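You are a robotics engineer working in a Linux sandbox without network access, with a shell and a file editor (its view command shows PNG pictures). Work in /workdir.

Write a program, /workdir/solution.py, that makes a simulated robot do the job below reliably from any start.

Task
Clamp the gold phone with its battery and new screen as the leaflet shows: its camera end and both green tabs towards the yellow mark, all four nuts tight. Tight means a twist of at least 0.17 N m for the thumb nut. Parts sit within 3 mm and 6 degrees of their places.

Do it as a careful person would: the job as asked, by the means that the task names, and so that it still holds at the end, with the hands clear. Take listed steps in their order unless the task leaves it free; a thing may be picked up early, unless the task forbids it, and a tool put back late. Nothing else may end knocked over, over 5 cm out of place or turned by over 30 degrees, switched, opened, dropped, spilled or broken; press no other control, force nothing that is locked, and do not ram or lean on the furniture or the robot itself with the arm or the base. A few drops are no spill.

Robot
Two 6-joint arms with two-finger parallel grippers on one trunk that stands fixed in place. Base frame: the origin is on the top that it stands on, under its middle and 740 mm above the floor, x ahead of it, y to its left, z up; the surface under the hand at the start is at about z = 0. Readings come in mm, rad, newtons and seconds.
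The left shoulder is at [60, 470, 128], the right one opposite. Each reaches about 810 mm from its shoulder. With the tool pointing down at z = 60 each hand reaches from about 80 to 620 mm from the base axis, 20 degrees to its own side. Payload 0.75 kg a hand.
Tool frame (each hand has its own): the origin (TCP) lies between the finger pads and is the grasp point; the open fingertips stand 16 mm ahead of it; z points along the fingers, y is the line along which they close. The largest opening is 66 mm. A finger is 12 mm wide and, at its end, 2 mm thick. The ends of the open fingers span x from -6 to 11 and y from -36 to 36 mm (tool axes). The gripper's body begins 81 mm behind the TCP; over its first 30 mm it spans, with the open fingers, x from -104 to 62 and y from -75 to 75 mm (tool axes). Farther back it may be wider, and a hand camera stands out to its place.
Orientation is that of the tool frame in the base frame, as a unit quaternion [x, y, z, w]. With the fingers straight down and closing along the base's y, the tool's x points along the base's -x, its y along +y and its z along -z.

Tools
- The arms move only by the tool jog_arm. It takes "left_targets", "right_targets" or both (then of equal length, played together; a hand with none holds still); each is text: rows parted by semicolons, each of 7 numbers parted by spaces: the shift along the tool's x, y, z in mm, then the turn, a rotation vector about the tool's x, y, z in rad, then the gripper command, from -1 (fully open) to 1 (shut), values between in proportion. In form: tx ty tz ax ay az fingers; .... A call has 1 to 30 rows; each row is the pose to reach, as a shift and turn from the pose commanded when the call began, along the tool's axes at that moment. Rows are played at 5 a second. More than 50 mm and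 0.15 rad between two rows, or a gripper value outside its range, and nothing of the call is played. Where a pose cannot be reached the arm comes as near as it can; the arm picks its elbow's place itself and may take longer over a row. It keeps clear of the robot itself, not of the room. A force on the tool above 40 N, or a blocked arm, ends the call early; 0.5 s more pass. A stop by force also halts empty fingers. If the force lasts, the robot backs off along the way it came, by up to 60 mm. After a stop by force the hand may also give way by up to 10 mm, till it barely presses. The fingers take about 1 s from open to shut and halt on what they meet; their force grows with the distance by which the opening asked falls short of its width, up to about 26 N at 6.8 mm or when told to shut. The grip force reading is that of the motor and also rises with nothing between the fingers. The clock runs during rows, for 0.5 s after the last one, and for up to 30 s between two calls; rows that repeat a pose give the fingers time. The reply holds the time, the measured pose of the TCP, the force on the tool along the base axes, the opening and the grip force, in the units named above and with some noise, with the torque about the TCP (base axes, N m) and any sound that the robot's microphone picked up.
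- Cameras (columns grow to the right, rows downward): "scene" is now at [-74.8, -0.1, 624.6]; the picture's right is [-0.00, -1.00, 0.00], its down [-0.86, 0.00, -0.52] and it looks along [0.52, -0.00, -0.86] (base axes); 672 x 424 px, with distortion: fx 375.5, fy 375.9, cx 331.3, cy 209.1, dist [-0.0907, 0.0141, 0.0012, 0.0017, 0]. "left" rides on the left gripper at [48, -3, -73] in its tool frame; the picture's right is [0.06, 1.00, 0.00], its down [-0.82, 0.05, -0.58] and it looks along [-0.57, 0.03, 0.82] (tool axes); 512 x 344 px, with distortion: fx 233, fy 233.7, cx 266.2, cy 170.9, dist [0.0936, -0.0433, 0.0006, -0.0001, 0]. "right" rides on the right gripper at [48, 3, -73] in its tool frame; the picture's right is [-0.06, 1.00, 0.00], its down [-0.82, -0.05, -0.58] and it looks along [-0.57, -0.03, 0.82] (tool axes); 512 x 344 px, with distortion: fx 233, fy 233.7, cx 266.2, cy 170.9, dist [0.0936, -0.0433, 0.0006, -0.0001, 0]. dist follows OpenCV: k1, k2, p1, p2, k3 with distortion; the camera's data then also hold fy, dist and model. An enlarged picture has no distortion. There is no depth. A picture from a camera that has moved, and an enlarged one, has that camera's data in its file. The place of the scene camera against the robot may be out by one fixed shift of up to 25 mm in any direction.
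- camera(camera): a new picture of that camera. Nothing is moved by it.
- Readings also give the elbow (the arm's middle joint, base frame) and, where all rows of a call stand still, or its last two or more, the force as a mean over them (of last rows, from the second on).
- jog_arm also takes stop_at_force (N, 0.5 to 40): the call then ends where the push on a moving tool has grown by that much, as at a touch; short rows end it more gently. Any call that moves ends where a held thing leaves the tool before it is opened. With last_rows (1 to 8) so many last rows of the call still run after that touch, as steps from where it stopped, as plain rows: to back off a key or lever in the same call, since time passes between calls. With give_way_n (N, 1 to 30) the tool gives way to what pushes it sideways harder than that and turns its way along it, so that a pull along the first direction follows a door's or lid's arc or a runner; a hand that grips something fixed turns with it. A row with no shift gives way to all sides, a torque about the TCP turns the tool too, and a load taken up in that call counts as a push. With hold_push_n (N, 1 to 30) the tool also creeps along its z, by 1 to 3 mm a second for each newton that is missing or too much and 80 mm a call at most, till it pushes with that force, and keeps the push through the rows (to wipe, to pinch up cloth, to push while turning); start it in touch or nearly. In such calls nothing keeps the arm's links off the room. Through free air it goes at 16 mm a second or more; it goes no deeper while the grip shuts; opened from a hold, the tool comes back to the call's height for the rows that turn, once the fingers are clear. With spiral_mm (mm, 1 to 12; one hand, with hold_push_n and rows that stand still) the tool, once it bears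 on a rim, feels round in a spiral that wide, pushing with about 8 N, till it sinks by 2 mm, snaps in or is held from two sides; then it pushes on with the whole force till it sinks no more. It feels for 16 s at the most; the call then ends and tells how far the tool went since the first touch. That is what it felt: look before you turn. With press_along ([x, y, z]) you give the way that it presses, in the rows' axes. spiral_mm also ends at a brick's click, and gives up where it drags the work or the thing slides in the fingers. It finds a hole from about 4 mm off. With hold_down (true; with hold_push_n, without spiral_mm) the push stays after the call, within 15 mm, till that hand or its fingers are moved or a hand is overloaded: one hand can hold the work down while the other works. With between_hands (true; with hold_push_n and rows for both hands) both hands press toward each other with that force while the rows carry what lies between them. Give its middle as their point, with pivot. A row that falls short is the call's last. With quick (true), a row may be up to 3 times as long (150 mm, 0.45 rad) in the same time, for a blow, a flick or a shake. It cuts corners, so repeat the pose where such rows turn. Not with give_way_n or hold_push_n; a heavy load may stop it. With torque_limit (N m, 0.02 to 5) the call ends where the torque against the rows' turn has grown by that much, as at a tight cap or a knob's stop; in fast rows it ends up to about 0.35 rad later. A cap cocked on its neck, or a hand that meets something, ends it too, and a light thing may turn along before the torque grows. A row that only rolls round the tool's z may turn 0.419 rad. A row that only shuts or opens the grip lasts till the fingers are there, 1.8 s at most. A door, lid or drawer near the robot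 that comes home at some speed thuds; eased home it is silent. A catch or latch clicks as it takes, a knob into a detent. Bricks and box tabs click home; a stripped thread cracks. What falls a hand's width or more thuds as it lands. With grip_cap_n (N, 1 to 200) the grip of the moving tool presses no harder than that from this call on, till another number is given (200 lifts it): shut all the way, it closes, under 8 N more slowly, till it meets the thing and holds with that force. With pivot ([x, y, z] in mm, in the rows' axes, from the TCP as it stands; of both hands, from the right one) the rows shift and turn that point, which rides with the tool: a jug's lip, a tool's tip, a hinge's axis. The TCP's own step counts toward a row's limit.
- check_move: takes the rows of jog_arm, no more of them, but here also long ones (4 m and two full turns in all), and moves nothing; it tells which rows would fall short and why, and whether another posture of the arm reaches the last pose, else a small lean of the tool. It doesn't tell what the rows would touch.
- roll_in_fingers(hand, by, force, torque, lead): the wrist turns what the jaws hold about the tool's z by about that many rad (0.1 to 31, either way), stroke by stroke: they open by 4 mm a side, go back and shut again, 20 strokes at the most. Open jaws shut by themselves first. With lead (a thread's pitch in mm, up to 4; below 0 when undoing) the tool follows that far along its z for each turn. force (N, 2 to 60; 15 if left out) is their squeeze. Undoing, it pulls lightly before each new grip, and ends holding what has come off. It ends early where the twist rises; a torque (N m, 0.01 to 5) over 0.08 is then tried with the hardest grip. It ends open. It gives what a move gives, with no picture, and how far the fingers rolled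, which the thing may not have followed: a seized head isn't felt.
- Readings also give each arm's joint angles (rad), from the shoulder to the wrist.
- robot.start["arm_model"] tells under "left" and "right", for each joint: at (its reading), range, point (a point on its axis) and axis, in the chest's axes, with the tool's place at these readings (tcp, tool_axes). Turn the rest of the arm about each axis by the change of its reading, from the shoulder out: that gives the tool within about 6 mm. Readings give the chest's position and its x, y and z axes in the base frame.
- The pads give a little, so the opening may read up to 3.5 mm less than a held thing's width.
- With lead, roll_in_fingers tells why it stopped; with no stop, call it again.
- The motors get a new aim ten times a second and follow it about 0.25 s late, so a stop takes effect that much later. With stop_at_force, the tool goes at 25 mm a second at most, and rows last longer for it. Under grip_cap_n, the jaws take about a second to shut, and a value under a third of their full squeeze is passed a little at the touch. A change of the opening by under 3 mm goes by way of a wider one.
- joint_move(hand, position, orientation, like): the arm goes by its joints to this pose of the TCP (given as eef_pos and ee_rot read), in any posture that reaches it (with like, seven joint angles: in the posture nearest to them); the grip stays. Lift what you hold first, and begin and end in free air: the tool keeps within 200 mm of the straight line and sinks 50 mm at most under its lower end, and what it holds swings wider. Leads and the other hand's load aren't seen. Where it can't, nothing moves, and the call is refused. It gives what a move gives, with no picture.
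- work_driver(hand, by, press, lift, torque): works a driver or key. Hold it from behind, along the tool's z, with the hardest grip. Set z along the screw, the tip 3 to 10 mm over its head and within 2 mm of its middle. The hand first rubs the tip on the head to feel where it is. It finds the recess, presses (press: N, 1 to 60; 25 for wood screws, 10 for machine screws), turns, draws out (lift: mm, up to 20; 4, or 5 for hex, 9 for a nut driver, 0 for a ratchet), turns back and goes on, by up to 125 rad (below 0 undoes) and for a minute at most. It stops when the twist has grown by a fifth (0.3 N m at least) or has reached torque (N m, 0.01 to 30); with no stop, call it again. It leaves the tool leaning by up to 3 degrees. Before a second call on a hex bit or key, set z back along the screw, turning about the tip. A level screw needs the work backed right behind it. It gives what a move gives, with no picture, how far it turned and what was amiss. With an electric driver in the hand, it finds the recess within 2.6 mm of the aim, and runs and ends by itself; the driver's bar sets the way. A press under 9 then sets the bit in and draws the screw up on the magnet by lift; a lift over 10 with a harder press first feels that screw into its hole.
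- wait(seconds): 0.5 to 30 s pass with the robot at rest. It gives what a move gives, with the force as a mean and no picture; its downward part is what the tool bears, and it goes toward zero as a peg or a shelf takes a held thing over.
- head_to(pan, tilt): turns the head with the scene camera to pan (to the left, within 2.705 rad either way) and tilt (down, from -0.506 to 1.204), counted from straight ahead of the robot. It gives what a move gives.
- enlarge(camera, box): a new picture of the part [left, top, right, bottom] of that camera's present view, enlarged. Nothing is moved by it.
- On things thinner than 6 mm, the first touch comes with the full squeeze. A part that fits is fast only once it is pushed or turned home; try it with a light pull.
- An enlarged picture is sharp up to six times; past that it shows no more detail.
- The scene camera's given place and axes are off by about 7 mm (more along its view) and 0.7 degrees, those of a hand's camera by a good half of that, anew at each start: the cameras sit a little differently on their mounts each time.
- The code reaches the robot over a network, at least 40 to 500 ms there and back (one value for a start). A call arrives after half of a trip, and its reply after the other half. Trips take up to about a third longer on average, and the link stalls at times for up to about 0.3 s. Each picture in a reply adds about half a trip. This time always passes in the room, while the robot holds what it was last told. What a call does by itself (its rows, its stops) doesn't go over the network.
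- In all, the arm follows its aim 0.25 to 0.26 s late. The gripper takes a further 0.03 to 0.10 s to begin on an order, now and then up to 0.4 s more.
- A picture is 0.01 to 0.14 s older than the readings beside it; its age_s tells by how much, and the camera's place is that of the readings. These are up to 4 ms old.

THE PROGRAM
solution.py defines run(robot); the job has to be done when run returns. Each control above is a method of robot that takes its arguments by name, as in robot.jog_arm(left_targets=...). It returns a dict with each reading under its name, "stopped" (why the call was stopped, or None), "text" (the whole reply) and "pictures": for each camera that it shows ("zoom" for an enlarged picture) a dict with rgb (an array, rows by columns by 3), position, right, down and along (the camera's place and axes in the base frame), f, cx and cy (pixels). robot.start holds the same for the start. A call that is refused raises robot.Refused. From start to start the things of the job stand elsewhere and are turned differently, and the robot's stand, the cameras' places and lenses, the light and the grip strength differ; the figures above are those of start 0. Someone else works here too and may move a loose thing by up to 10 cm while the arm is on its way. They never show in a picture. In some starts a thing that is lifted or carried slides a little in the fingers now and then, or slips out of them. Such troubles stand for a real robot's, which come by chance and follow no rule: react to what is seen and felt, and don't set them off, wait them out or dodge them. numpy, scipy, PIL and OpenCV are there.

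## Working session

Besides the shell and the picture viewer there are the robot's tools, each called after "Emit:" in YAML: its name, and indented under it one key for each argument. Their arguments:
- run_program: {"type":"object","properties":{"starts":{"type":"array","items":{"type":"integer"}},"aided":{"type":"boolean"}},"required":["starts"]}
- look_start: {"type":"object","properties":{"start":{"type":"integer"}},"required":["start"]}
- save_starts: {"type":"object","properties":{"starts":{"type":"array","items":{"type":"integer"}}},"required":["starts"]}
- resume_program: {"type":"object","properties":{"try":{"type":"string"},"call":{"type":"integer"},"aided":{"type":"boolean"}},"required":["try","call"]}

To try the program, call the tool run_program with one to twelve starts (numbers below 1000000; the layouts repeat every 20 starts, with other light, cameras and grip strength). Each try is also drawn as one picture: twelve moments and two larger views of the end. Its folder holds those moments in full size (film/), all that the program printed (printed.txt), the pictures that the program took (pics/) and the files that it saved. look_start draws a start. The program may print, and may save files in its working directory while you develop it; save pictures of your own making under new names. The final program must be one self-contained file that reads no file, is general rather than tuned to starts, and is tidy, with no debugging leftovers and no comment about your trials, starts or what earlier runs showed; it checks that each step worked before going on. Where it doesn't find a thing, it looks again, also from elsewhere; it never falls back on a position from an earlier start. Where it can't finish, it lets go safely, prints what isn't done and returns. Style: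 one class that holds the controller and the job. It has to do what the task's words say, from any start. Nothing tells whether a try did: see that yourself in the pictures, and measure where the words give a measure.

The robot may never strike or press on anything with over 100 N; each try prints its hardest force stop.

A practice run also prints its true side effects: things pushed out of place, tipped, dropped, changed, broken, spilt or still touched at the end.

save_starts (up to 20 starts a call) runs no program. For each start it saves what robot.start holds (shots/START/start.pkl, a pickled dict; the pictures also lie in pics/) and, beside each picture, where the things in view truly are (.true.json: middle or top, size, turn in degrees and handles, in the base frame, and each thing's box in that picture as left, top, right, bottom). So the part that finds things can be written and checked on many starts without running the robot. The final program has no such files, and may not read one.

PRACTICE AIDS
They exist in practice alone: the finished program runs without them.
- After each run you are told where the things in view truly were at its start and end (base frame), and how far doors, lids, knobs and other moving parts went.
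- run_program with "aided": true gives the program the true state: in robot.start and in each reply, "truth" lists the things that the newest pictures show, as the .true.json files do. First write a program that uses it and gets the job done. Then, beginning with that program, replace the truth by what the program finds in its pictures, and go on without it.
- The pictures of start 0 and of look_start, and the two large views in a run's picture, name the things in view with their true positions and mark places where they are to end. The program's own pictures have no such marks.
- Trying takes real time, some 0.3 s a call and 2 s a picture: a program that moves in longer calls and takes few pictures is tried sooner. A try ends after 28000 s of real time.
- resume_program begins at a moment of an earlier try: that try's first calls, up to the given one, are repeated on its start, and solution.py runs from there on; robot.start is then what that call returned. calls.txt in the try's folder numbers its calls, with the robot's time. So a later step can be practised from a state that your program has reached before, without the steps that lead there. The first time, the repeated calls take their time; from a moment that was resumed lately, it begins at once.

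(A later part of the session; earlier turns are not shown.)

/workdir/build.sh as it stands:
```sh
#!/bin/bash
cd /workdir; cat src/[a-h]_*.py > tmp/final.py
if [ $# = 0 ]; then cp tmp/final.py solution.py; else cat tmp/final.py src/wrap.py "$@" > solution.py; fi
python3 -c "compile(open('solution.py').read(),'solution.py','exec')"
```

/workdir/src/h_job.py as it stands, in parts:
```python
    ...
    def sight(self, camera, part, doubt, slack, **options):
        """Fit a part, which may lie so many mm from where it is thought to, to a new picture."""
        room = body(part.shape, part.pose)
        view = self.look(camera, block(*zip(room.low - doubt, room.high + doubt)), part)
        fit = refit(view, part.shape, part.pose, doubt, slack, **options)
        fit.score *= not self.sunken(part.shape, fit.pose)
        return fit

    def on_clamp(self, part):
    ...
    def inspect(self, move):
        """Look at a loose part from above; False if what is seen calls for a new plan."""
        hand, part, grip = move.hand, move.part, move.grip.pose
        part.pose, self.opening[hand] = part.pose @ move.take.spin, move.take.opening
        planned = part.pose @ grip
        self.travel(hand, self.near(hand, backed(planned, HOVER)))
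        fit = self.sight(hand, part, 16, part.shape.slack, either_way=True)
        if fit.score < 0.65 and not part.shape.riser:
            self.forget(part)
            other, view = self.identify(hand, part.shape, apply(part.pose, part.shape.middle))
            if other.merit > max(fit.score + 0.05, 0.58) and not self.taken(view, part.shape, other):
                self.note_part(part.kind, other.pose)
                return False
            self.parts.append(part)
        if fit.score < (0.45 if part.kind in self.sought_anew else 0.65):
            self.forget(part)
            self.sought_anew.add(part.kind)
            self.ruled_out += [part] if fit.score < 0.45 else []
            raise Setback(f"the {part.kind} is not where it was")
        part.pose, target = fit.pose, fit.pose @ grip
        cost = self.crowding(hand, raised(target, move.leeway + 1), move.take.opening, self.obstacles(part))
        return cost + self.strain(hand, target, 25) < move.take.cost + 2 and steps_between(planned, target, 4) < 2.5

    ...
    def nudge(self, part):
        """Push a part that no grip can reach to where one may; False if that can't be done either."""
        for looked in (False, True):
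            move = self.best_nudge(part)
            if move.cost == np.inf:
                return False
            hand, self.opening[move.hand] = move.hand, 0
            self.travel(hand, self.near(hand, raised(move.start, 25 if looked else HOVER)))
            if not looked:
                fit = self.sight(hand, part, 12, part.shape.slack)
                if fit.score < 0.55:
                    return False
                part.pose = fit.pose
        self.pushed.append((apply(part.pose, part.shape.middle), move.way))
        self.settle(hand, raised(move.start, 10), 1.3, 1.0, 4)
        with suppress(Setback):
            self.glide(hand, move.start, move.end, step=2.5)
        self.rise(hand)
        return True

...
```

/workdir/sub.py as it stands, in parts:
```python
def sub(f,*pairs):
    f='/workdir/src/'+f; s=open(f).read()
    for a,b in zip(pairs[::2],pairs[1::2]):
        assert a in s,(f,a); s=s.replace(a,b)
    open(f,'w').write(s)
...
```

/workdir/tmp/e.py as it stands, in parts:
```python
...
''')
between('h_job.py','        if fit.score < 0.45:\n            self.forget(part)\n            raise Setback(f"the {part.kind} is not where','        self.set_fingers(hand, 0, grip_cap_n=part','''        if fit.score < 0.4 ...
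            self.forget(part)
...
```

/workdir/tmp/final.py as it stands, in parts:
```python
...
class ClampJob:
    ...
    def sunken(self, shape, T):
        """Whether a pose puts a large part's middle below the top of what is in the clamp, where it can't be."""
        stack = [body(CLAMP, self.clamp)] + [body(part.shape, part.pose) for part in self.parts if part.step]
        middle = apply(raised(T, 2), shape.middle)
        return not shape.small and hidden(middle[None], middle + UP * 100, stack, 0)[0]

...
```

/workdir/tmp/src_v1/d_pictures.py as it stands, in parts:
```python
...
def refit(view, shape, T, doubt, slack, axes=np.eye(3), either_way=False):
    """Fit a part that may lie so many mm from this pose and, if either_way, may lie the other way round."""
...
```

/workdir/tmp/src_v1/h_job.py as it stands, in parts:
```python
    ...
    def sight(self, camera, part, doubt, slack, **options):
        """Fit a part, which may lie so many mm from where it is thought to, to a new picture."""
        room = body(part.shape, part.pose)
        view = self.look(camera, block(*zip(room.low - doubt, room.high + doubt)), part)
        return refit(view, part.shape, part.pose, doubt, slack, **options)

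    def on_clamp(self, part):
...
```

```bash
cd /workdir && ls runs | tail -14 && cat sum.sh && grep -n "Trying\|Giving\|Not done" runs/034_start136/printed.txt | cut -c1-200 | head -30; cat tmp/r6.py | head -50
```

```text
033_start127
033_start129
034_start127
034_start129
034_start132
034_start133
034_start134
034_start135
034_start136
034_start137
034_start138
034_start139
034_start140
034_start141
#!/bin/bash
# sum.sh run start [from-call] [to-call]
python3 - "$@" <<'P'
import sys,re,glob
d=glob.glob(f'/workdir/runs/{int(sys.argv[1]):03d}_start{sys.argv[2]}')[0]
a=int(sys.argv[3]) if len(sys.argv)>3 else None; b=int(sys.argv[4]) if len(sys.argv)>4 else 1e9
n=0; line=''
for l in open(d+'/dev.txt'):
    m=re.match(r'\[(\d+) (\d+)s [^\]]*\] *(.*)',l); t=m.group(3) if m else l.strip(); n=int(m.group(1)) if m else n
    t=re.sub(r' +',' ',t).replace('[ ','[').replace(' ]',']').replace('; the commanded pose is now the measured one','')
    if a is not None:
        if a<=n<=b: print(n,t[:150])
        continue
    if t.startswith('PLAN'):
        p=re.match(r'PLAN (\d+) (\w+ )?(\w+) (l|r)\w+ cost (\S+) at .*?\] tilt (\d+) lean (\d+) \d+ (.*)',t)
        line+=f" |{n} {p[1]}{p[4]}"+(f" c{float(p[5]):.0f}" if float(p[5])>1 else '')+(f" t{p[6]}" if int(p[6])>5 and int(p[6])<175 else '')+(f" L{p[7]}" if int(p[7])>8 else '')+('' if p[8]=='seat' else ' stage')+':'
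    elif t.startswith('sight'):
        s=float(re.search(r'score (\S+)',t).group(1))
        if s<0.55: line+=f' s{s:.2f}'
    elif t.startswith('sink'): line+='v' if 'True' in t else 'X'
    elif t.startswith('sway'): line+='~'
    elif t.startswith('wiggle'): line+='w'
    elif t.startswith('STROKE'): line+='O' if 'stop' in t else 'o'
    elif t.startswith('turn'): last=re.search(r'tq (\S+)',t)[1]; line+='.'
    elif t.startswith('TIGHT run'): line+='' if t[-1]=='1' else '!'
    elif t.startswith('TIGHT'): line+=(last if 'last' in dir() else '')+('' if t[-1]=='2' else '!')+' '
    elif t.startswith('SETBACK'): line+=f' <{n} '+t[11:64]+'>'
    elif t.startswith('NUDGE'): line+=f' N{n}'+('+' if 'True' in t else '-')
    elif t.startswith('DROP'): line+=f' ##{n} '+t[5:40]
    elif t.startswith('SURVEY'): line+=' S'+t[7:]
    elif t.startswith(('GAVE','END','Trace','REFUSED')): line+=f' {t[:60]}'+(f' {n} {m.group(2)}s' if t=='END' else '')
print(d[-9:].split('start')[1],line)
P
1:Trying again: stopped in row 4 (left hand): the held thing left the tool; the commanded pose is now the measured one.
2:Trying again: no new screen lies where it can be gripped.
3:Trying again: no new screen lies where it can be gripped.
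4:Trying again: no new screen lies where it can be gripped.
5:Trying again: no new screen lies where it can be gripped.
6:Trying again: no new screen lies where it can be gripped.
7:Trying again: the new screen has turned too far in the fingers.
8:Trying again: no new screen lies where it can be gripped.
9:Giving up: Setback: the new screen could not be put on.
10:Not done: put on a new screen, put on a foam pad, put on a pressure plate, put on a cross bar, put on a cross bar, put on a buffer ring, put on a buffer ring, put on a buffer ring, put on a buffer 
from dev import *
d='runs/034_start136'; L=readlog(d); sh=KINDS['new screen']
for n in (294,306,321,341,351,361):
    j=job(d,n,L); part=j.loose('new screen')[0]; j.forget(part)
    v=make_view(picture(L,n),j.scene.camera,j.obstacles()); j.look=lambda *a,**k:v
    f,_=j.identify('scene',sh,ray_hit(v,v.size/2,15),np.pi/2*0 if 0 else None)
    j.note_part('new screen',f.pose); m=j.plan(STEPS[7]); 
    print(n,round(f.merit,2),apply(f.pose,sh.middle),f.pose[:3,2],m and (round(m.cost,1),m.hand,m.goal is None,m.leeway))
part=j.parts[-1]
for k in range(3):
    m=j.best_nudge(part); print(m.cost,m.way,apply(m.start,PAD),apply(m.end,PAD)); j.pushed.append((apply(part.pose,sh.middle),m.way))
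```

```bash
cd /workdir && cat src/wrap.py | head -120; cat src/exp12.py; cat src/exp11.py
```

```text
# ======== dev wrapper
import pickle, time, traceback, base64, zlib
np.set_printoptions(precision=2, suppress=True, linewidth=250)
T00=time.time(); import os
DEV=open('dev.txt','w')
class Logged:
    def __init__(s, robot):
        s.r=robot; s.start=robot.start; s.Refused=robot.Refused; s.f=open('log.pkl','wb'); s.n=0; s.put(('start',{},robot.start))
    def put(s,e):
        r={k:v for k,v in e[2].items() if k!='pictures'}; r['pictures']={k:{a:b for a,b in p.items() if a!='rgb'} for k,p in e[2].get('pictures',{}).items()}
        pickle.dump((e[0],e[1],r),s.f); s.f.flush()
    def __getattr__(s,name):
        def f(**k):
            try: r=getattr(s.r,name)(**k)
            except s.Refused as e:
                s.n+=1; s.put((name,k,{'refused':str(e)})); note(None,'REFUSED',name,e); raise
            s.n+=1; s.put((name,k,r))
            if r.get('stopped'): note(None,'STOPPED',s.n,r['stopped'])
            return r
        return f
def note(j,*a):
    print(*([f"[{j.robot.n} {j.reading['time_s']:.0f}s {(time.time()-T00)/60:.1f}m]"] if j else []),*[round(float(x),2) if isinstance(x,(float,np.floating)) else x for x in a],file=DEV,flush=True)
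def dv(a,b,axes=np.eye(3)): d=deviation(a,b,axes); return np.r_[d[:3],np.degrees(d[3:])].round(1)
def after(name,fn,before=lambda *a,**k:None):
    old=getattr(ClampJob,name)
    def new(j,*a,**k):
        b=before(j,*a,**k)
        try: r=old(j,*a,**k)
        except Setback as e:
            if not getattr(e,'told',0): e.told=1; note(j,'SETBACK in',name,e)
            raise
        fn(j,b,r,*a,**k); return r
    setattr(ClampJob,name,new)
def dump(j):
    d={k:v for k,v in vars(j).items() if k not in('robot','reading','scene','parts','hold','furniture','board','ruled_out')}
    d['parts']=[dict(vars(p),shape=None,step=[s is p.step for s in STEPS].index(True) if p.step else None) for p in j.parts]
    d['hold']=j.hold and dict(vars(j.hold),part=[p is j.hold.part for p in j.parts].index(True))
    d['scene']={k:v for k,v in vars(j.scene).items() if k in('camera','size','centre','focal','distortion')}; d['furniture']=j.furniture[:1]; d['board']=j.board
    return d
def restore(j,d):
    d=dict(d); d['parts']=[Record(**dict(p,shape=KINDS[p['kind']],step=None if p['step'] is None else STEPS[p['step']])) for p in d['parts']]
    d['hold']=d['hold'] and Record(**dict(d['hold'],part=d['parts'][d['hold']['part']])); d['scene']=Record(**d['scene'])
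    d['furniture']=d['furniture']+[body(s,d['origin']) for s in TRUNK]; vars(j).update(d)
STATES=open('states.pkl','wb'); FITS=open('fits.pkl','wb')
def keep(j,*a): j.scene and pickle.dump((j.robot.n,dump(j)),STATES); STATES.flush()
def lean(T): return round(float(np.degrees(np.arccos(-T[2,2]))))
def fitnote(j,T0,fit,hand,part,doubt,slack,axes=np.eye(3),**k):
    note(j,'  sight',part.kind,'score',fit.score,'n',round(fit.count),dv(T0,fit.pose,axes)); sc=hand=='scene'; pickle.dump((j.robot.n,part.kind,T0,fit.pose,j.scene.camera if sc else j.tool(hand)@j.mount[hand],pose((0,0,-900)) if sc else j.tool(hand),9 if sc else j.reading[hand+'_finger_gap'],bool(j.hold),fit.score),FITS); FITS.flush()
after('nudge',lambda j,b,r,p:note(j,'NUDGE',p.kind,r,p.pose[:3,3],p.pose[:3,2]),keep)
after('plan',lambda j,b,m,step:m and note(j,'PLAN',[s is step for s in STEPS].index(True),step.kind,m.hand,'cost',m.cost,'at',apply(inverse(j.origin),m.part.pose[:3,3]).round(),'tilt',180-lean(m.part.pose),'lean',lean(m.part.pose@m.take.spin@m.grip.pose),lean(m.grip.pose),'seat' if m.goal is None else apply(inverse(j.origin),m.goal[:3,3]).round()),keep)
after('sight',fitnote,lambda j,h,p,*a,**k:p.pose)
after('sight_clamp',lambda j,b,r,h:note(j,'  clamp',dv(np.eye(4),j.clamp)))
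after('settle',lambda j,b,r,h,T,*a:note(j,'  settle',r,j.robot.n-b,'miss',j.miss(h,T),'trim',j.trim),lambda j,*a:j.robot.n)
after('feed',lambda j,b,r,*a:note(j,'  sink',bool(r)))
after('standing_off',lambda j,b,r,h,seat:note(j,'  off',r[0],r[1],'F',j.reading[h+'_wrist_force']))
after('sway_down',lambda j,b,r,h,T,*rad:note(j,'  wiggle' if len(rad)>1 else '  sway miss',j.miss(h,T)))
after('identify',lambda j,b,r,c,sh,*a:note(j,'  ident',c,[k for k in KINDS if KINDS[k] is sh][0],apply(inverse(j.origin),apply(r[0].pose,sh.middle)).round(),'up',r[0].pose[2,2],'merit',r[0].merit))
def tq(j,h): return round(float(j.reading[h+'_torque']@forward(h,j.joints(h))[:3,2]),2)
after('roll',lambda j,b,r,h,a,**k:a>0 and note(j,'STROKE' if a>1 else '  turn',h,abs(j.joints(h)[5]-b),'tq',tq(j,h),'gap',j.reading[h+'_finger_gap'],r or '',j.reading['text'][-90:] if 'sound' in j.reading['text'] else ''),lambda j,h,*a,**k:j.joints(h)[5])
after('sight_nut',lambda j,b,r,h,n:note(j,'  nut height',r))
after('tighten',lambda j,b,r,n:note(j,'TIGHT',n.stage),keep)
after('run_down',lambda j,b,r,n:note(j,'TIGHT run',n.stage),keep)
class Cap(BaseException): pass
CAP=9999
def capped(j,*a):
    if j.reading['time_s']>CAP: raise Cap()
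after('advance',lambda *a:None,capped)
after('set_fingers',lambda j,b,r,h,o,**k:note(j,'  fingers',o,'gap',j.reading[h+'_finger_gap'],'force',j.reading[h+'_gripper_force']))
after('survey',lambda j,b,r:note(j,'SURVEY',len(j.parts)))
after('calibrate',lambda j,b,r,h:note(j,'CAL',h,r,len(j.sightings),np.degrees(j.offsets[h]),dv(CAMERA_MOUNT[h],j.mount[h]),inverse(j.origin)[:3,3]))
def told(name):
    old=getattr(ClampJob,name)
    def new(j,*a,**k):
        try: return old(j,*a,**k)
        except Setback: raise
        except Exception: note(j,traceback.format_exc()); raise
    setattr(ClampJob,name,new)
told('carry_out'); told('get_ready')
for _n in ('pick','seat','set_down','insert','advance','let_go'): after(_n,lambda *a,**k:None)
def run(robot):
    j=ClampJob(Logged(robot))
    try: main(j)
    except Cap: print('CAP')
    except Exception: note(j,traceback.format_exc()); print('CRASH',traceback.format_exc()[-300:])
    note(j,'END'); keep(j)
def main(j): j.run()
CAP=2900
def tipz(j,h): return apply(j.tool(h),(0,0,TIP))
after('grip_nut',lambda j,b,r,h,n,press=False:note(j,'  grip',h,press,'q2',j.joints(h)[2],'miss',j.miss(h,j.nut_grip(h,n)),'gap',j.reading[h+'_finger_gap'],'F',j.reading[h+'_wrist_force']))
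after('empty',lambda j,b,r,h:note(j,'  EMPTY',r,j.reading[h+'_finger_gap'],j.reading[h+'_gripper_force']))
try: START=int(os.getcwd().split('start')[-1])
except ValueError: START=0
rng=np.random.default_rng(START)
TODROP={k for k in range(20) if rng.random()<(0.55 if 4<=k<=9 else 0.12 if k<4 else 0.25 if k<16 else 0.5)}
_seat=ClampJob.seat
def seat(j,move,step):
    k=[s is step for s in STEPS].index(True)
    if k in TODROP:
        TODROP.discard(k); hand=move.hand
        target=j.near(hand,raised(j.clamp@step.seat@move.leave.spin@inverse(j.hold.pose),step.entry+14))
        if HANDS[hand=='left'] not in j.parked: j.park(HANDS[hand=='left'])
        path=j.route(hand,target,14); j.trim=np.zeros(3)
        if path:
            R=rng.uniform(0,1)**2*60
            n=next((i for i,q in enumerate(path) if np.hypot(*(j.tool(hand,q)-target)[:2,3])<=R+2),len(path)-1)
            j.lead(hand,path[:n+1],rest=False)
            j.opening[hand]=min(j.hold.width+12,66)
            note(j,'DROP',k,(j.tool(hand)@j.hold.pose)[:3,3].round())
            j.lead(hand,(path[n+1:]+path[-1:]*2)[:2],rest=False)
            raise Setback('dropped')
    _seat(j,move,step)
ClampJob.seat=seat
CAP=2000
def main(j):
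    try:
        j.get_ready()
        for k in range(20):
            try: j.carry_out(STEPS[k],STARTED if k>15 else IN_PLACE,9)
            except Setback as e:
                note(j,'GAVE UP',e)
                if k<16: break
                j.let_go()
    except Setback as e: note(j,'GAVE UP',e)
```

```bash
cd /workdir && ./sum.sh 34 136 280 420 | grep -v "settle\|fingers" | cut -c1-170 | head -70
```

```text
282 sight new screen score 0.9 n 156 [-0.8 0.1 -0.4 0.1 -0.2 0.]
284 sight new screen score 0.96 n 168 [0.9 0.1 8. -0.4 19. -0.2]
285 clamp [0.3 -0.1 -0.2 -0.1 0. -0.]
285 STOPPED 286 stopped in row 4 (left hand): the held thing left the tool
288 EMPTY True 0.0 25.6
293 sight new screen score 0.51 n 87 [-0.3 0. -0.2 -0. -0.5 0.2]
294 ident scene new screen [361. 55. 45.] up 0.99 merit 0.95
294 SURVEY 20
296 sight new screen score 0.78 n 68 [2.5 1.9 0.3 0.2 0.8 0.1]
300 NUDGE new screen True [-4.88 2.34 43.63] [0.08 -0.1 0.99]
300 SETBACK in advance no new screen lies where it can be gripped
305 sight new screen score 0.51 n 87 [-0.3 -0. -0.2 -0.1 -0.5 0.1]
306 ident scene new screen [361. 55. 45.] up 0.99 merit 0.94
306 SURVEY 20
308 sight new screen score 0.9 n 54 [2.6 1.7 -1.3 -0.6 1.8 0.3]
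315 NUDGE new screen True [-4.86 2.08 41.98] [0.09 -0.09 0.99]
315 SETBACK in advance no new screen lies where it can be gripped
320 sight new screen score 0.53 n 91 [0.1 -0.5 0.3 0.2 -2.3 0.2]
321 ident scene new screen [372. 58. 31.] up 1.0 merit 0.93
321 SURVEY 20
321 PLAN 7 new screen left cost 4.29 at [372. 58. 29.] tilt 1 lean 14 15 seat
323 sight new screen score 0.77 n 22 [-6.5 -5.1 -0.6 0.6 0. 4.2]
323 PLAN 7 new screen left cost 6.83 at [366. 53. 29.] tilt 2 lean 2 0 seat
325 sight new screen score 0.84 n 155 [-1.1 -0. 13.3 3.6 4.7 0.]
328 sight new screen score 0.72 n 46 [1.1 6.4 5.6 2.1 0.8 -0.4]
335 NUDGE new screen True [-2.33 5.06 47.12] [0.09 -0.13 0.99]
335 SETBACK in advance no new screen lies where it can be gripped
340 sight new screen score 0.53 n 91 [0.1 -0.5 0.3 0.2 -2.2 0.1]
341 ident scene new screen [372. 58. 31.] up 1.0 merit 0.93
341 SURVEY 20
341 PLAN 7 new screen left cost 4.29 at [372. 58. 29.] tilt 1 lean 14 15 seat
343 sight new screen score 0.76 n 19 [-6.7 -4.9 -0.7 0.8 -0. 4.4]
343 PLAN 7 new screen left cost 6.88 at [366. 53. 29.] tilt 2 lean 2 0 seat
345 sight new screen score 0.9 n 18 [-1. -8.4 -7.4 0.6 0.3 0.3]
345 NUDGE new screen False [-3.46 -9.56 20.72] [0. -0.04 1.]
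345 SETBACK in advance no new screen lies where it can be gripped
350 sight new screen score 0.53 n 90 [0.1 -0.5 0.3 0.2 -2.3 0.2]
351 ident scene new screen [372. 58. 31.] up 1.0 merit 0.93
351 SURVEY 20
351 PLAN 7 new screen left cost 4.28 at [372. 58. 29.] tilt 1 lean 14 15 seat
353 sight new screen score 0.76 n 21 [-7.1 -4.1 -1.3 0.8 -0.1 4.6]
353 PLAN 7 new screen left cost 6.9 at [365. 54. 28.] tilt 2 lean 2 0 seat
355 sight new screen score 0.92 n 18 [-1.1 -6.3 -8. 0. 0. 0.1]
355 NUDGE new screen False [-3.99 -6.67 19.51] [-0. -0.03 1.]
355 SETBACK in advance no new screen lies where it can be gripped
360 sight new screen score 0.53 n 90 [0.1 -0.5 0.4 0.2 -2.2 0.1]
361 ident scene new screen [372. 58. 31.] up 1.0 merit 0.94
361 SURVEY 20
361 PLAN 7 new screen left cost 4.27 at [372. 58. 29.] tilt 1 lean 14 15 seat
363 sight new screen score 0.69 n 24 [-7.5 -4.8 -0.7 0.2 -0. 4.3]
363 PLAN 7 new screen left cost 6.79 at [365. 53. 29.] tilt 1 lean 1 0 seat
365 sight new screen score 0.84 n 22 [1.1 0.2 -0.2 0.3 -0. 0.4]
371 sight new screen score 0.47 n 84 [-0.5 1.1 -6.2 -1. 9.5 1.3]
374 sight new screen score 0.81 n 151 [-4. 0.3 -1.9 -4.5 4.7 0.8]
375 clamp [0.1 -0.1 -0.2 -0.1 0. -0.]
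381 wiggle [0.32 -5.11 6.33]
382 sight new screen score 0.85 n 158 [-0. -0.9 -1.2 1.4 -10.3 0.6]
382 off [-0.88 -4.66 15.57] 26.85 F [-0.1, -5.8, 5.6]
382 sink False
384 clamp [0.3 0.3 -0.2 -0.1 -0. -0.]
385 EMPTY False 57.6 9.7
388 sight new screen score 0.83 n 156 [0.7 -0.1 -0.4 -0.1 -6.1 0.5]
397 sight new screen score 0.51 n 114 [6.5 2.7 3.5 -3.3 -4.8 1.5]
397 SURVEY 20
399 sight new screen score 0.83 n 99 [-4.4 -1.1 7.6 -0.4 -3.5 -0.3]
404 NUDGE new screen True [5.91 0.59 47.62] [-0.16 0.06 0.99]
404 SETBACK in advance no new screen lies where it can be gripped
409 sight new screen score 0.65 n 127 [1.3 1.3 3.3 -5.1 -2.3 1.2]
409 SURVEY 20
409 PLAN 7 new screen left cost 1.48 at [369. 56. 37.] tilt 6 lean 6 0 seat
```

```bash
cd /workdir && python3 - <<'E'
from sub import sub
sub('h_job.py', """        fit = refit(view, part.shape, part.pose, doubt, slack, **options)
        fit.score *= not self.sunken(part.shape, fit.pose)
        return fit
""", """        return refit(view, part.shape, part.pose, doubt, slack, **options)
""", """        fit = self.sight(hand, part, 16, part.shape.slack, either_way=True)
""", """        fit = self.sight(hand, part, 16, part.shape.slack, either_way=True)
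        fit.score *= not self.sunken(part.shape, fit.pose)
""", """                if fit.score < 0.55:
                    return False
""", """                if fit.score < 0.55 or self.sunken(part.shape, fit.pose):
                    return False
""")
E
grep -n "sunken" src/[a-h]*.py; cat tmp/r5.py | head -40; diff tmp/src_v1/e_control.py src/e_control.py; diff tmp/src_v1/d_pictures.py src/d_pictures.py
```

```text
src/f_survey.py:12:    def sunken(self, shape, T):
src/f_survey.py:31:            fit.merit = (fit.merit - doubt) * min(fit.count / 25, 1) * (not self.sunken(shape, fit.pose))
src/f_survey.py:47:            if wedged and free.merit > fit.merit + 0.1 and not self.sunken(shape, free.pose):
src/h_job.py:70:        fit.score *= not self.sunken(part.shape, fit.pose)
src/h_job.py:144:                if fit.score < 0.55 or self.sunken(part.shape, fit.pose):
from dev import *
from multiprocessing import Pool
def one(d):
    if not os.path.exists(d+'/fits.pkl'): return 0,[]
    S=readall(d+'/states.pkl'); L=readlog(d); out=[]; c=0; j=ClampJob(Record(start=L[0][2])); last=None
    for n,kind,T0,T,cam,tool,gap,held,score in readall(d+'/fits.pkl'):
        s=[s for s in S if s[0]<=n]
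        if KINDS[kind].small or not s: continue
        if s[-1] is not last: restore(j,s[-1][1]); last=s[-1]
        c+=1
        if j.sunken(KINDS[kind],T): out.append((d[5:],n,kind,round(float(score),2),held,apply(T,KINDS[kind].middle).round(1).tolist()))
    return c,out
ds=sorted(glob.glob('runs/02[6-9]_start*')+glob.glob('runs/03[034]_start*'))
R=Pool(8).map(one,ds); print(sum(r[0] for r in R))
for r in R:
    for o in r[1]: print(o)
4a5
> NUT_PRESS = 0.008  # rad at the shoulder, some 6 N at the fingers
56c57
<         self.parts, self.ruled_out, self.failed_poses = [], [], []
---
>         self.parts, self.ruled_out, self.failed_poses, self.pushed = [], [], [], []
```

```bash
cd /workdir && ./build.sh src/exp12.py && (timeout 250 python3 -m tmp.mock runs/021_start17 1 2>&1 | tail -5 | cut -c1-200) ; (timeout 120 python3 -m tmp.t8 2>&1 | tail -5 | cut -c1-200); (timeout 150 python3 -m tmp.smoke runs/029_start86 2>&1 | tail -5 | cut -c1-200)
```

```text
The phone is clamped and all four nuts are tight.
362 654.8
2 True 2 True runs/027_start71 20 [-4.56  5.48  0.    0.    0.   -2.45] (array([-438., -907.,    0.]), array([ 374., -607.,  290.])) 1.5255742073059082 [True, True, True, True, False, False, False, Fa
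2 True 2 True runs/027_start63 20 [0.73 0.77 0.   0.   0.   0.13] (array([-393., -904.,    0.]), array([ 377., -604.,  290.])) 1.5947902202606201 [True, True, True, False, False, False, False, False, 
2 True 2 True 10.7178795337677 26.86259433665949 right [ 0.01 -0.01 -1.  ] [[  -0.87 -178.43]
 [   0.5    70.27]
 [   0.     12.5 ]]
[493 961s 1.4m]   nut height 6.26
[494 964s 1.4m]   settle True 1 miss [-0.5  -0.78 -0.13] trim [0. 0. 0.]
[495 965s 1.4m]   grip left True q2 1.07 miss [ 0.35 -0.11 -0.36] gap 22.3 F [1.1, -2.2, -0.5]
[496 967s 1.4m] STROKE left 0.0 tq -0.04 gap 22.3  
```

```bash
cd /workdir && cat src/e_control.py
```

```text
# ---------------------------------------------------------------- the job

CELL, HOVER = 3.0, 45.0
STROKE, NUT_WIDTH, NUT_OPENING = 5.5, 24.0, 40.0
NUT_PRESS = 0.008  # rad at the shoulder, some 6 N at the fingers
ENOUGH_TWIST, AMPLE_TWIST = 0.32, 0.36  # as read, with about 0.1 N m of the wrist's friction
SEATED_SLACK = (1.5, 1.5, 2, 0.04, 0.04, 0.04)
HEAD_AIMS = ((0, 0.95), (0.35, 0.9), (-0.35, 0.9))
LEANS = [np.array([x, y, 0]) * sign * DEG for x, y in ((9, 0), (0, 12), (0, 28), (22, 0), (0, 45), (16, 25), (16, -25))
         for sign in (1, -1)]
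SEEK = [np.zeros(3)] * 3 + [turn @ (1.3, 0, 0) for turn in turns(4)] + [np.zeros(3)] * 3


class Setback(Exception):
    """Something did not go as planned; the step is begun again from a new look."""


def pace(length):
    """The share of a way, this many full steps long, done at each row; it eases in and out."""
    rows = np.arange(int(np.ceil(length + 1.5)) if length > 0.05 else 1)
    speeds = np.minimum(1, np.minimum(rows + 0.6, rows[::-1] + 0.4) / 1.6)
    return np.cumsum(speeds) / speeds.sum()


def trimmed(T, shift):
    """The tool pose with its fingertips shifted; sideways by the wrist alone, which has the least play."""
    x, y, z = shift @ T[:3, :3]
    wrist = pose((0, 0, z - HAND_LENGTH), rot(np.array([-y, x, 0]) / (HAND_LENGTH + TIP)))
    return T @ wrist @ pose((0, 0, HAND_LENGTH))


def shortfall(T, floor):
    """How far a tool pose must be raised to keep the fingertips above this height."""
    return max(floor - apply(T, [(-2, 0, TIP), (8, 0, TIP)])[:, 2].min(), 0.0)


def steps_between(T, other, step):
    change = deviation(T, other)
    return max(np.linalg.norm(change[:3]) / step, np.linalg.norm(change[3:]) / 0.125)


class ClampJob:
    """Drives the arms, keeps track of the parts and works through the leaflet's steps."""

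    def __init__(self, robot):
        self.robot, self.reading = robot, robot.start
        self.origin = np.eye(4)
        self.offsets = {hand: np.zeros(6) for hand in HANDS}
        self.mount = dict(CAMERA_MOUNT)
        self.command = {hand: self.joints(hand) for hand in HANDS}
        self.trim = np.zeros(3)
        self.opening = {hand: MAX_GAP for hand in HANDS}
        self.parked, self.sought_anew = set(), set()
        self.stand = self.clamp = np.eye(4)  # the clamp's pose as the head sees it, and as the working hand does
        self.scene = self.table = self.hold = self.aim = None
        self.sightings, self.furniture, self.board, self.walls = [], [], [], []
        self.parts, self.ruled_out, self.failed_poses, self.pushed = [], [], [], []

    # ------------------------------------------------------------ moving an arm

    def call(self, name, **arguments):
        reply = getattr(self.robot, name)(**arguments)
        if "left_eef_pos" in reply:
            self.reading = reply
        return reply

    def joints(self, hand):
        """The joint readings, refined by the finer reading of the tool's pose."""
        q = np.array(self.reading[f"{hand}_joint angles"], float)[[0, 1, 3, 4, 5, 6]]
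        read = pose(self.reading[f"{hand}_eef_pos"], Rotation.from_quat(self.reading[f"{hand}_ee_rot"]).as_matrix())
        T, weight = forward(hand, q), np.repeat([10, 1500], 3)
        slopes = np.array([deviation(T, forward(hand, q + nudge * 1e-5)) * weight for nudge in np.eye(6)]) / 1e-5
        return q + np.linalg.solve(slopes @ slopes.T + 1e6 * np.eye(6), slopes @ (deviation(T, read) * weight))

    def tool(self, hand, q=None):
        """Where the tool truly is, now or at these joint readings."""
        return self.origin @ forward(hand, (self.joints(hand) if q is None else q) + self.offsets[hand])

    def angles(self, hand, T):
        """The joint readings that put the tool at this pose; None if the arm can't take it."""
        q = solve_joints(hand, inverse(self.origin) @ T)
        if q is not None and (JOINT_LOW < q).all() and (q < JOINT_HIGH).all():
            return q - self.offsets[hand]
        return None

    def near(self, hand, T, reach=604.0):
        return self.origin @ within_reach(hand, inverse(self.origin) @ T, reach)

    def send(self, hand, commands, **options):
        """Play joint commands as rows; if the robot stops early, tell why."""
        rows, before = [], self.command[hand]
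        for q in commands:
            count = int(steps_between(forward(hand, before), forward(hand, q), 41) / 1.17) + 1
            rows += list(np.linspace(before, q, count + 1)[1:])
            before = q
        self.parked.discard(hand)
        for first in range(0, len(rows), 30):
            start, batch = inverse(forward(hand, self.command[hand])), rows[first:first + 30]
            grip = 1 - 2 * self.opening[hand] / MAX_GAP
            text = ";".join(" ".join(f"{value:.6f}" for value in (*untwist(start @ forward(hand, q)), grip))
                            for q in batch)
            self.command[hand] = batch[-1]
            stopped = self.call("jog_arm", **{f"{hand}_targets": text}, **options)["stopped"]
            if stopped:
                self.stay(hand)
                return stopped
        return None

    def stay(self, hand):
        """Command the arm to where it is, which after a stop is the only way to know its command."""
        q = self.joints(hand)
        self.joint_move(hand, q - sag_and_play(q)[0])

    def lead(self, hand, path, rest=True):
        """Lead the joints along a path of readings, commanding each ahead by its sag and play."""
        if any(q is None for q in path):
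            raise Setback("a pose is out of reach")
        before, way, commands = self.joints(hand), np.zeros(6), []
        for q in path:
            moves = abs(q - before) > np.where(way == 0, (2.5e-3, 1e-3, 1e-3, 3e-4, 3e-4, 3e-3), 3e-4)
            way, before = np.where(moves, np.sign(q - before), way), np.where(moves, q, before)
            sag, play = sag_and_play(before)
            commands.append(before - sag + way * play)
        pause = 1 if before[2] > 0.75 else 6  # a nearly straight arm is slow to arrive
        stopped = self.send(hand, commands + (commands[-1:] * pause + [before - sag]) * rest)
        if stopped:
            raise Setback(stopped)

    def straight(self, hand, start, target, step=36):
        change = deviation(start, target)
        return [self.angles(hand, self.near(hand, displaced(start, change * share)))
                for share in pace(steps_between(start, target, step))]

    def glide(self, hand, *targets, step=36, rest=True):
        """Move the tool in straight lines through the targets, by at most step mm a row."""
        poses = [self.tool(hand)] + [trimmed(target, self.trim) for target in targets]
        path = [q for start, end in zip(poses, poses[1:]) for q in self.straight(hand, start, end, step)]
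        self.lead(hand, path, rest)

    def sway_down(self, hand, target, *radii):
        """Sink to the target with the fingertips circling, once at each radius, so that a held part finds its way."""
        rows = [(height, radii[0]) for height in np.arange(self.miss(hand, target)[2], 0, -1.2)]
        rows += [(0, radius) for radius in radii for _ in range(6)] + [(0, 0)]
        poses = [trimmed(raised(target, height), self.trim + rot_z(row)[:, 0] * radius)
                 for row, (height, radius) in enumerate(rows)]
        self.lead(hand, [self.angles(hand, self.near(hand, T)) for T in poses])

    def miss(self, hand, target):
        """How far the fingertips lie from where the target has them."""
        return apply(self.tool(hand), PAD) - apply(target, PAD)

    def settle(self, hand, target, sideways, upright, tries=6):
        """Come down onto the target again and again, aiming better, until within these distances of it."""
        for attempt in range(tries):
            self.glide(hand, *[backed(target, 4)] * (attempt > 0), target, step=4)
            miss, patience = self.miss(hand, target), 1 + attempt / tries
            if np.hypot(*miss[:2]) < sideways * patience and abs(miss[2]) < upright * patience:
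                return True
            self.trim = np.clip(self.trim - miss * (0.8 if attempt < 2 else 0.5), -6, 6)
        return False

    def set_fingers(self, hand, opening, **options):
        self.opening[hand] = min(opening, MAX_GAP)
        self.send(hand, [self.command[hand]] * 2, **options)

    def roll(self, hand, angle, **options):
        """Set the fingers, then turn the last joint alone, clockwise; if the robot stops early, tell why."""
        grip = 1 - 2 * self.opening[hand] / MAX_GAP
        rows = [f"0 0 0 0 0 {angle * share:.5f} {grip:.5f}" for share in (0, *pace(abs(angle) / 0.41))]
        self.command[hand] = self.command[hand] + SIDE[hand] * angle * np.eye(6)[5]
        return self.call("jog_arm", **{f"{hand}_targets": ";".join(rows)}, **options)["stopped"]

    def joint_move(self, hand, q):
        T = forward(hand, q)
        self.call("joint_move", hand=hand, position=T[:3, 3].tolist(), like=np.insert(q, 2, 0).tolist(),
                  orientation=Rotation.from_matrix(T[:3, :3]).as_quat().tolist())
        self.command[hand] = q

    def hand_bodies(self, hand, T, opening=None):
        gap = self.reading[f"{hand}_finger_gap"] if opening is None else opening
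        return [body(fingers(round(gap)), T), body(PALM, T)]

    def obstacles(self, but=None):
        held = self.hold and self.hold.part
        clamp = [body(CLAMP, self.clamp)] if self.board and but is not self else []
        return self.furniture + self.walls + self.board + clamp + [
            body(part.shape, part.pose) for part in self.parts if part is not but and part is not held]

    def route(self, hand, target, margin):
        """A path to the target that rises, swings over what is in the way and comes down again."""
        start, obstacles = self.tool(hand), self.obstacles()

        def free(q):
            T = self.tool(hand, q)
            moving = self.hand_bodies(hand, T)
            moving += [body(self.hold.part.shape, T @ self.hold.pose)] if self.hold else []
            return all(min(piece.low[2], clearance(piece, obstacles, margin)) >= margin for piece in moving)

        def highest(T, top):
            poses = [self.near(hand, raised(T, height), 603) for height in np.linspace(top - T[2, 3], 0, 5)]
            return next((high for high in poses if self.angles(hand, high) is not None), T)

        for rise, pull in product((0, 20, 45, 75, 110, 160), (0, 0.3, 0.6)):
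            over = [highest(T, max(start[2, 3], target[2, 3]) + rise) for T in (start, target)]
            ends = [self.angles(hand, T) for T in over]
            if any(q is None for q in ends):
                continue
            bend = pull * np.array([0, -1, 1, 0, 0, 0])
            curve = [ends[0] + (ends[1] - ends[0]) * t + bend * 4 * t * (1 - t) for t in np.linspace(0, 1, 25)]
            poses = [forward(hand, q) for q in curve]
            done = np.cumsum([0] + [steps_between(a, b, 36) + 1e-6 for a, b in zip(poses, poses[1:])])
            swing_over = [np.array([np.interp(share * done[-1], done, joint) for joint in np.transpose(curve)])
                          for share in pace(done[-1])]
            path = self.straight(hand, start, over[0]) + swing_over + self.straight(hand, over[1], target)
            if all(q is not None for q in path) and all(free(q) for q in curve):
                return path
        return None

    def travel(self, hand, target, margin=14):
        other = HANDS[hand == "left"]
        if other not in self.parked:
            self.park(other)
        path, self.trim, self.aim = self.route(hand, target, margin), np.zeros(3), (hand, target)
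        if path is None:
            raise Setback("there is no free way")
        self.lead(hand, path)

    def park(self, hand):
        """Move a hand aside, out of the scene camera's and the other hand's way."""
        q = solve_joints(hand, pose(SHOULDER[hand] + (270, 0, 130), pointing_down()))
        path = self.route(hand, self.tool(hand, q), 25) if self.board else None
        if path is not None:
            self.lead(hand, path)
        self.joint_move(hand, q)
        self.parked.add(hand)

    def park_both(self):
        for hand in sorted(set(HANDS) - self.parked, key=lambda hand: self.tool(hand)[2, 3]):
            self.park(hand)

    # ------------------------------------------------------------ looking

    def look(self, camera, points=None, but=None):
        """A new picture, enlarged round the points if some are given."""
        blockers = self.obstacles(but)
        if camera == "scene":
            place = self.scene.camera
        else:
            place = self.tool(camera) @ self.mount[camera]
            blockers += self.hand_bodies(camera, self.tool(camera))[:1]
            if self.hold and self.hold.part is not but:
                blockers.append(body(self.hold.part.shape, self.tool(camera) @ self.hold.pose))
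        if points is not None:
            lens = self.scene if camera == "scene" else make_view(self.robot.start["pictures"][camera], place)
            pixels = project(lens, points).clip(0, lens.size - 1)
            low, high = pixels.min(0), pixels.max(0)
            half = lens.size / 2 * max(*((high - low) / lens.size), magnification(lens, points.mean(0)) / 4.5, 1 / 6)
            if half[0] < 0.4 * lens.size[0]:
                middle = np.clip((low + high) / 2, half + 1, lens.size - half - 2)
                box = np.r_[middle - half, middle + half].round().astype(int).tolist()
                return make_view(self.call("enlarge", camera=camera, box=box)["pictures"]["zoom"], place, blockers)
        return make_view(self.call("camera", camera=camera)["pictures"][camera], place, blockers)

    def find_clamp(self, pan, tilt):
        """Turn the head and find the clamp, a dark plate on a light board; that gives the scene camera's pose.
        The first time it also sets the work frame."""
        self.call("head_to", pan=pan, tilt=tilt)
        picture = self.call("camera", camera="scene")["pictures"]["scene"]
        self.scene = view = make_view(picture, self.origin @ stated_pose(picture))
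        if self.board:
            places, headings = [self.clamp[:3, 3]], [self.clamp[:3, :3]]
        else:
            grid, headings = level_grid(range(160, 650, 5), range(-400, 400, 5), PLATE_TOP), turns(120)
            brightness = sample(view.image.max(2), project(view, grid))
            darkness = cv2.blur(brightness, (64, 64)) - cv2.GaussianBlur(brightness, (0, 0), 10)
            places = [place * (1, 1, 0) for place, _ in peaks(darkness, grid, 90, 4)]
        for place in places:
            close = self.look("scene", place + block((-130, 130), (-130, 130), (0, 60)), self)
            trials = [pose(place, turn) for turn in headings]
            fit = locate(close, CLAMP, trials, 90 if self.board else 50, 4, (30, 30, 25, 0.02, 0.02, 0.1), 8)
            if fit.merit > 0.6:
                if not self.board:
                    self.origin = inverse(flattened(fit.pose)) @ self.origin
                view.camera = self.clamp @ inverse(fit.pose) @ view.camera
                return True
        return False

    def find_furniture(self):
        """Locate the board under the clamp and the leaflet that leans behind it."""
        view, ahead = self.scene, self.origin[:3, :3]
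        board = locate(view, BOARD, [pose(turn=rot_z(a * DEG)) for a in range(-9, 10, 3)], 24, 1.5,
                       (30, 30, 1, 0.002, 0.002, 0.05))
        trials = [pose(ahead @ (160, 0, 4), ahead @ rot_z((a - 90) * DEG) @ rot_x(60 * DEG)) for a in (-6, 0, 6)]
        leaflet = locate(view, LEAFLET, trials, 30, 1.5, (30, 30, 2, 0.05, 0.05, 0.1))
        self.board = [body(BOARD, flattened(board.pose))]
        self.furniture = [body(LEAFLET, leaflet.pose)] + [body(shape, self.origin) for shape in TRUNK]
        return board.score > 0.4

    def viewpoints(self, hand, count, distance=130):
        """Tool poses, as unlike as can be, from which the hand's camera sees the clamp."""
        obstacles, options = self.obstacles(), []
        for turn, lean, tip in product(turns(12), (-35, -10, 15, 35), (-25, 0, 25)):
            T = pose((0, 0, 30), turn @ pointing_down(0, lean * DEG) @ rot_x(tip * DEG)) @ pose((25, 0, -distance))
            q = self.angles(hand, T)
            if (q is not None and q[2] > 0.5 and q[4] > 0.5 and abs(q[5]) < 2.4
                    and all(clearance(piece, obstacles, 45) >= 45 for piece in self.hand_bodies(hand, T))):
                options.append((T, q * (2, 2, 1.5, 1, 1, 0.6)))
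        chosen = [min(options, key=lambda option: option[0][2, 2] + abs(option[1][5]))]
        while len(chosen) < count:
            chosen.append(max(options, key=lambda option: min(np.linalg.norm(option[1] - q) for _, q in chosen)))
        return [T for T, _ in chosen[:1] + sorted(chosen[1:], key=lambda option: option[1][5])]

    def note_sighting(self, hand, view, fit, on_clamp):
        spread = np.linalg.inv(fit.information + 1e-3 * np.eye(6))
        spread += np.diag([0.25 if on_clamp else 0.1] * 3 + [1.5e-3] * 3) ** 2
        self.sightings.append(Record(hand=hand, q=self.joints(hand), on_clamp=on_clamp, axes=fit.pose[:3, :3].T,
                                     seen=inverse(fit.pose) @ view.camera,
                                     weight=np.linalg.cholesky(np.linalg.inv(spread)).T))
        self.solve_errors()

    def calibrate(self, hand):
        """Look at the clamp from several sides to find the arm's and its camera's errors. In the mean of
        these pictures only the fingers are sharp, which tells where they are against the camera."""
        seen, pictures = 0, []
        for T in self.viewpoints(hand, 7):
            self.travel(hand, T, 40)
            view = self.look(hand)
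            view.blockers = self.hand_bodies(hand, self.tool(hand), MAX_GAP - 8)[:1]
            trials = [pose((0, 0, z), rot_z(a * DEG)) for z in (-20, 0, 20) for a in (-8, -4, 0, 4, 8)]
            fit = locate(view, CLAMP, trials, 40 if seen else 75, 4, (30, 30, 30, 0.1, 0.1, 0.1))
            pictures.append(view.image)
            if fit.score > 0.5:
                self.note_sighting(hand, view, fit, True)
                seen += 1
        view.image, view.camera, view.blockers, view.slopes = np.mean(pictures, axis=0), self.mount[hand], [], {}
        trials = [pose((0, 0, z), rot_z(a * DEG)) for z in range(-6, 7, 3) for a in (-2, 0, 2)]
        fit = locate(view, fingers(MAX_GAP), trials, 16, 1.5, (6, 6, 6, 0.005, 0.005, 0.03), 8)
        self.note_sighting(hand, view, fit, False)
        return seen >= 4 and fit.score > 0.5

    def solve_errors(self):
        """Fit the base's place, the joints' offsets and the cameras' mounts to all sightings."""
        expected = np.r_[40, 40, 1.2, 0.04, ([0.02, 0.015, 0.015, 0.04, 0.04, 0.04] + [6] * 3 + [0.008] * 3) * 2]
        start = pose(self.origin[:3, 3] * (1, 1, 0), self.origin[:3, :3])

        def residuals(x):
            self.origin = start @ pose(x[:3], rot_z(x[3]))
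            for hand, errors in zip(HANDS, x[4:].reshape(2, 12)):
                self.offsets[hand], self.mount[hand] = errors[:6], displaced(CAMERA_MOUNT[hand], errors[6:])
            rows = [x / expected]
            for s in self.sightings:
                camera = self.tool(s.hand, s.q) @ self.mount[s.hand] if s.on_clamp else self.mount[s.hand]
                rows.append(s.weight @ deviation(np.eye(4), s.seen @ inverse(camera), s.axes))
            return np.concatenate(rows)

        residuals(least_squares(residuals, np.zeros(len(expected)), x_scale=expected, loss="soft_l1", f_scale=2).x)
        self.furniture[1:] = [body(shape, self.origin) for shape in TRUNK]
```

```bash
cd /workdir && ./build.sh && cp solution.py tmp/final_v2.py && rm -rf tmp/src_v2 && mkdir tmp/src_v2 && cp src/[a-h]_*.py tmp/src_v2/ && awk 'length>120' solution.py | wc -l; wc -l solution.py; python3 -m pyflakes solution.py 2>&1 | head; grep -n "open(\|import " solution.py
```

```text
0
1873 solution.py
python3.13: No module named pyflakes
7:from contextlib import suppress
8:from functools import lru_cache, partial
9:from itertools import product
10:from types import SimpleNamespace as Record
12:import cv2
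13:import numpy as np
14:from scipy.optimize import least_squares
15:from scipy.spatial import ConvexHull
16:from scipy.spatial.transform import Rotation
```

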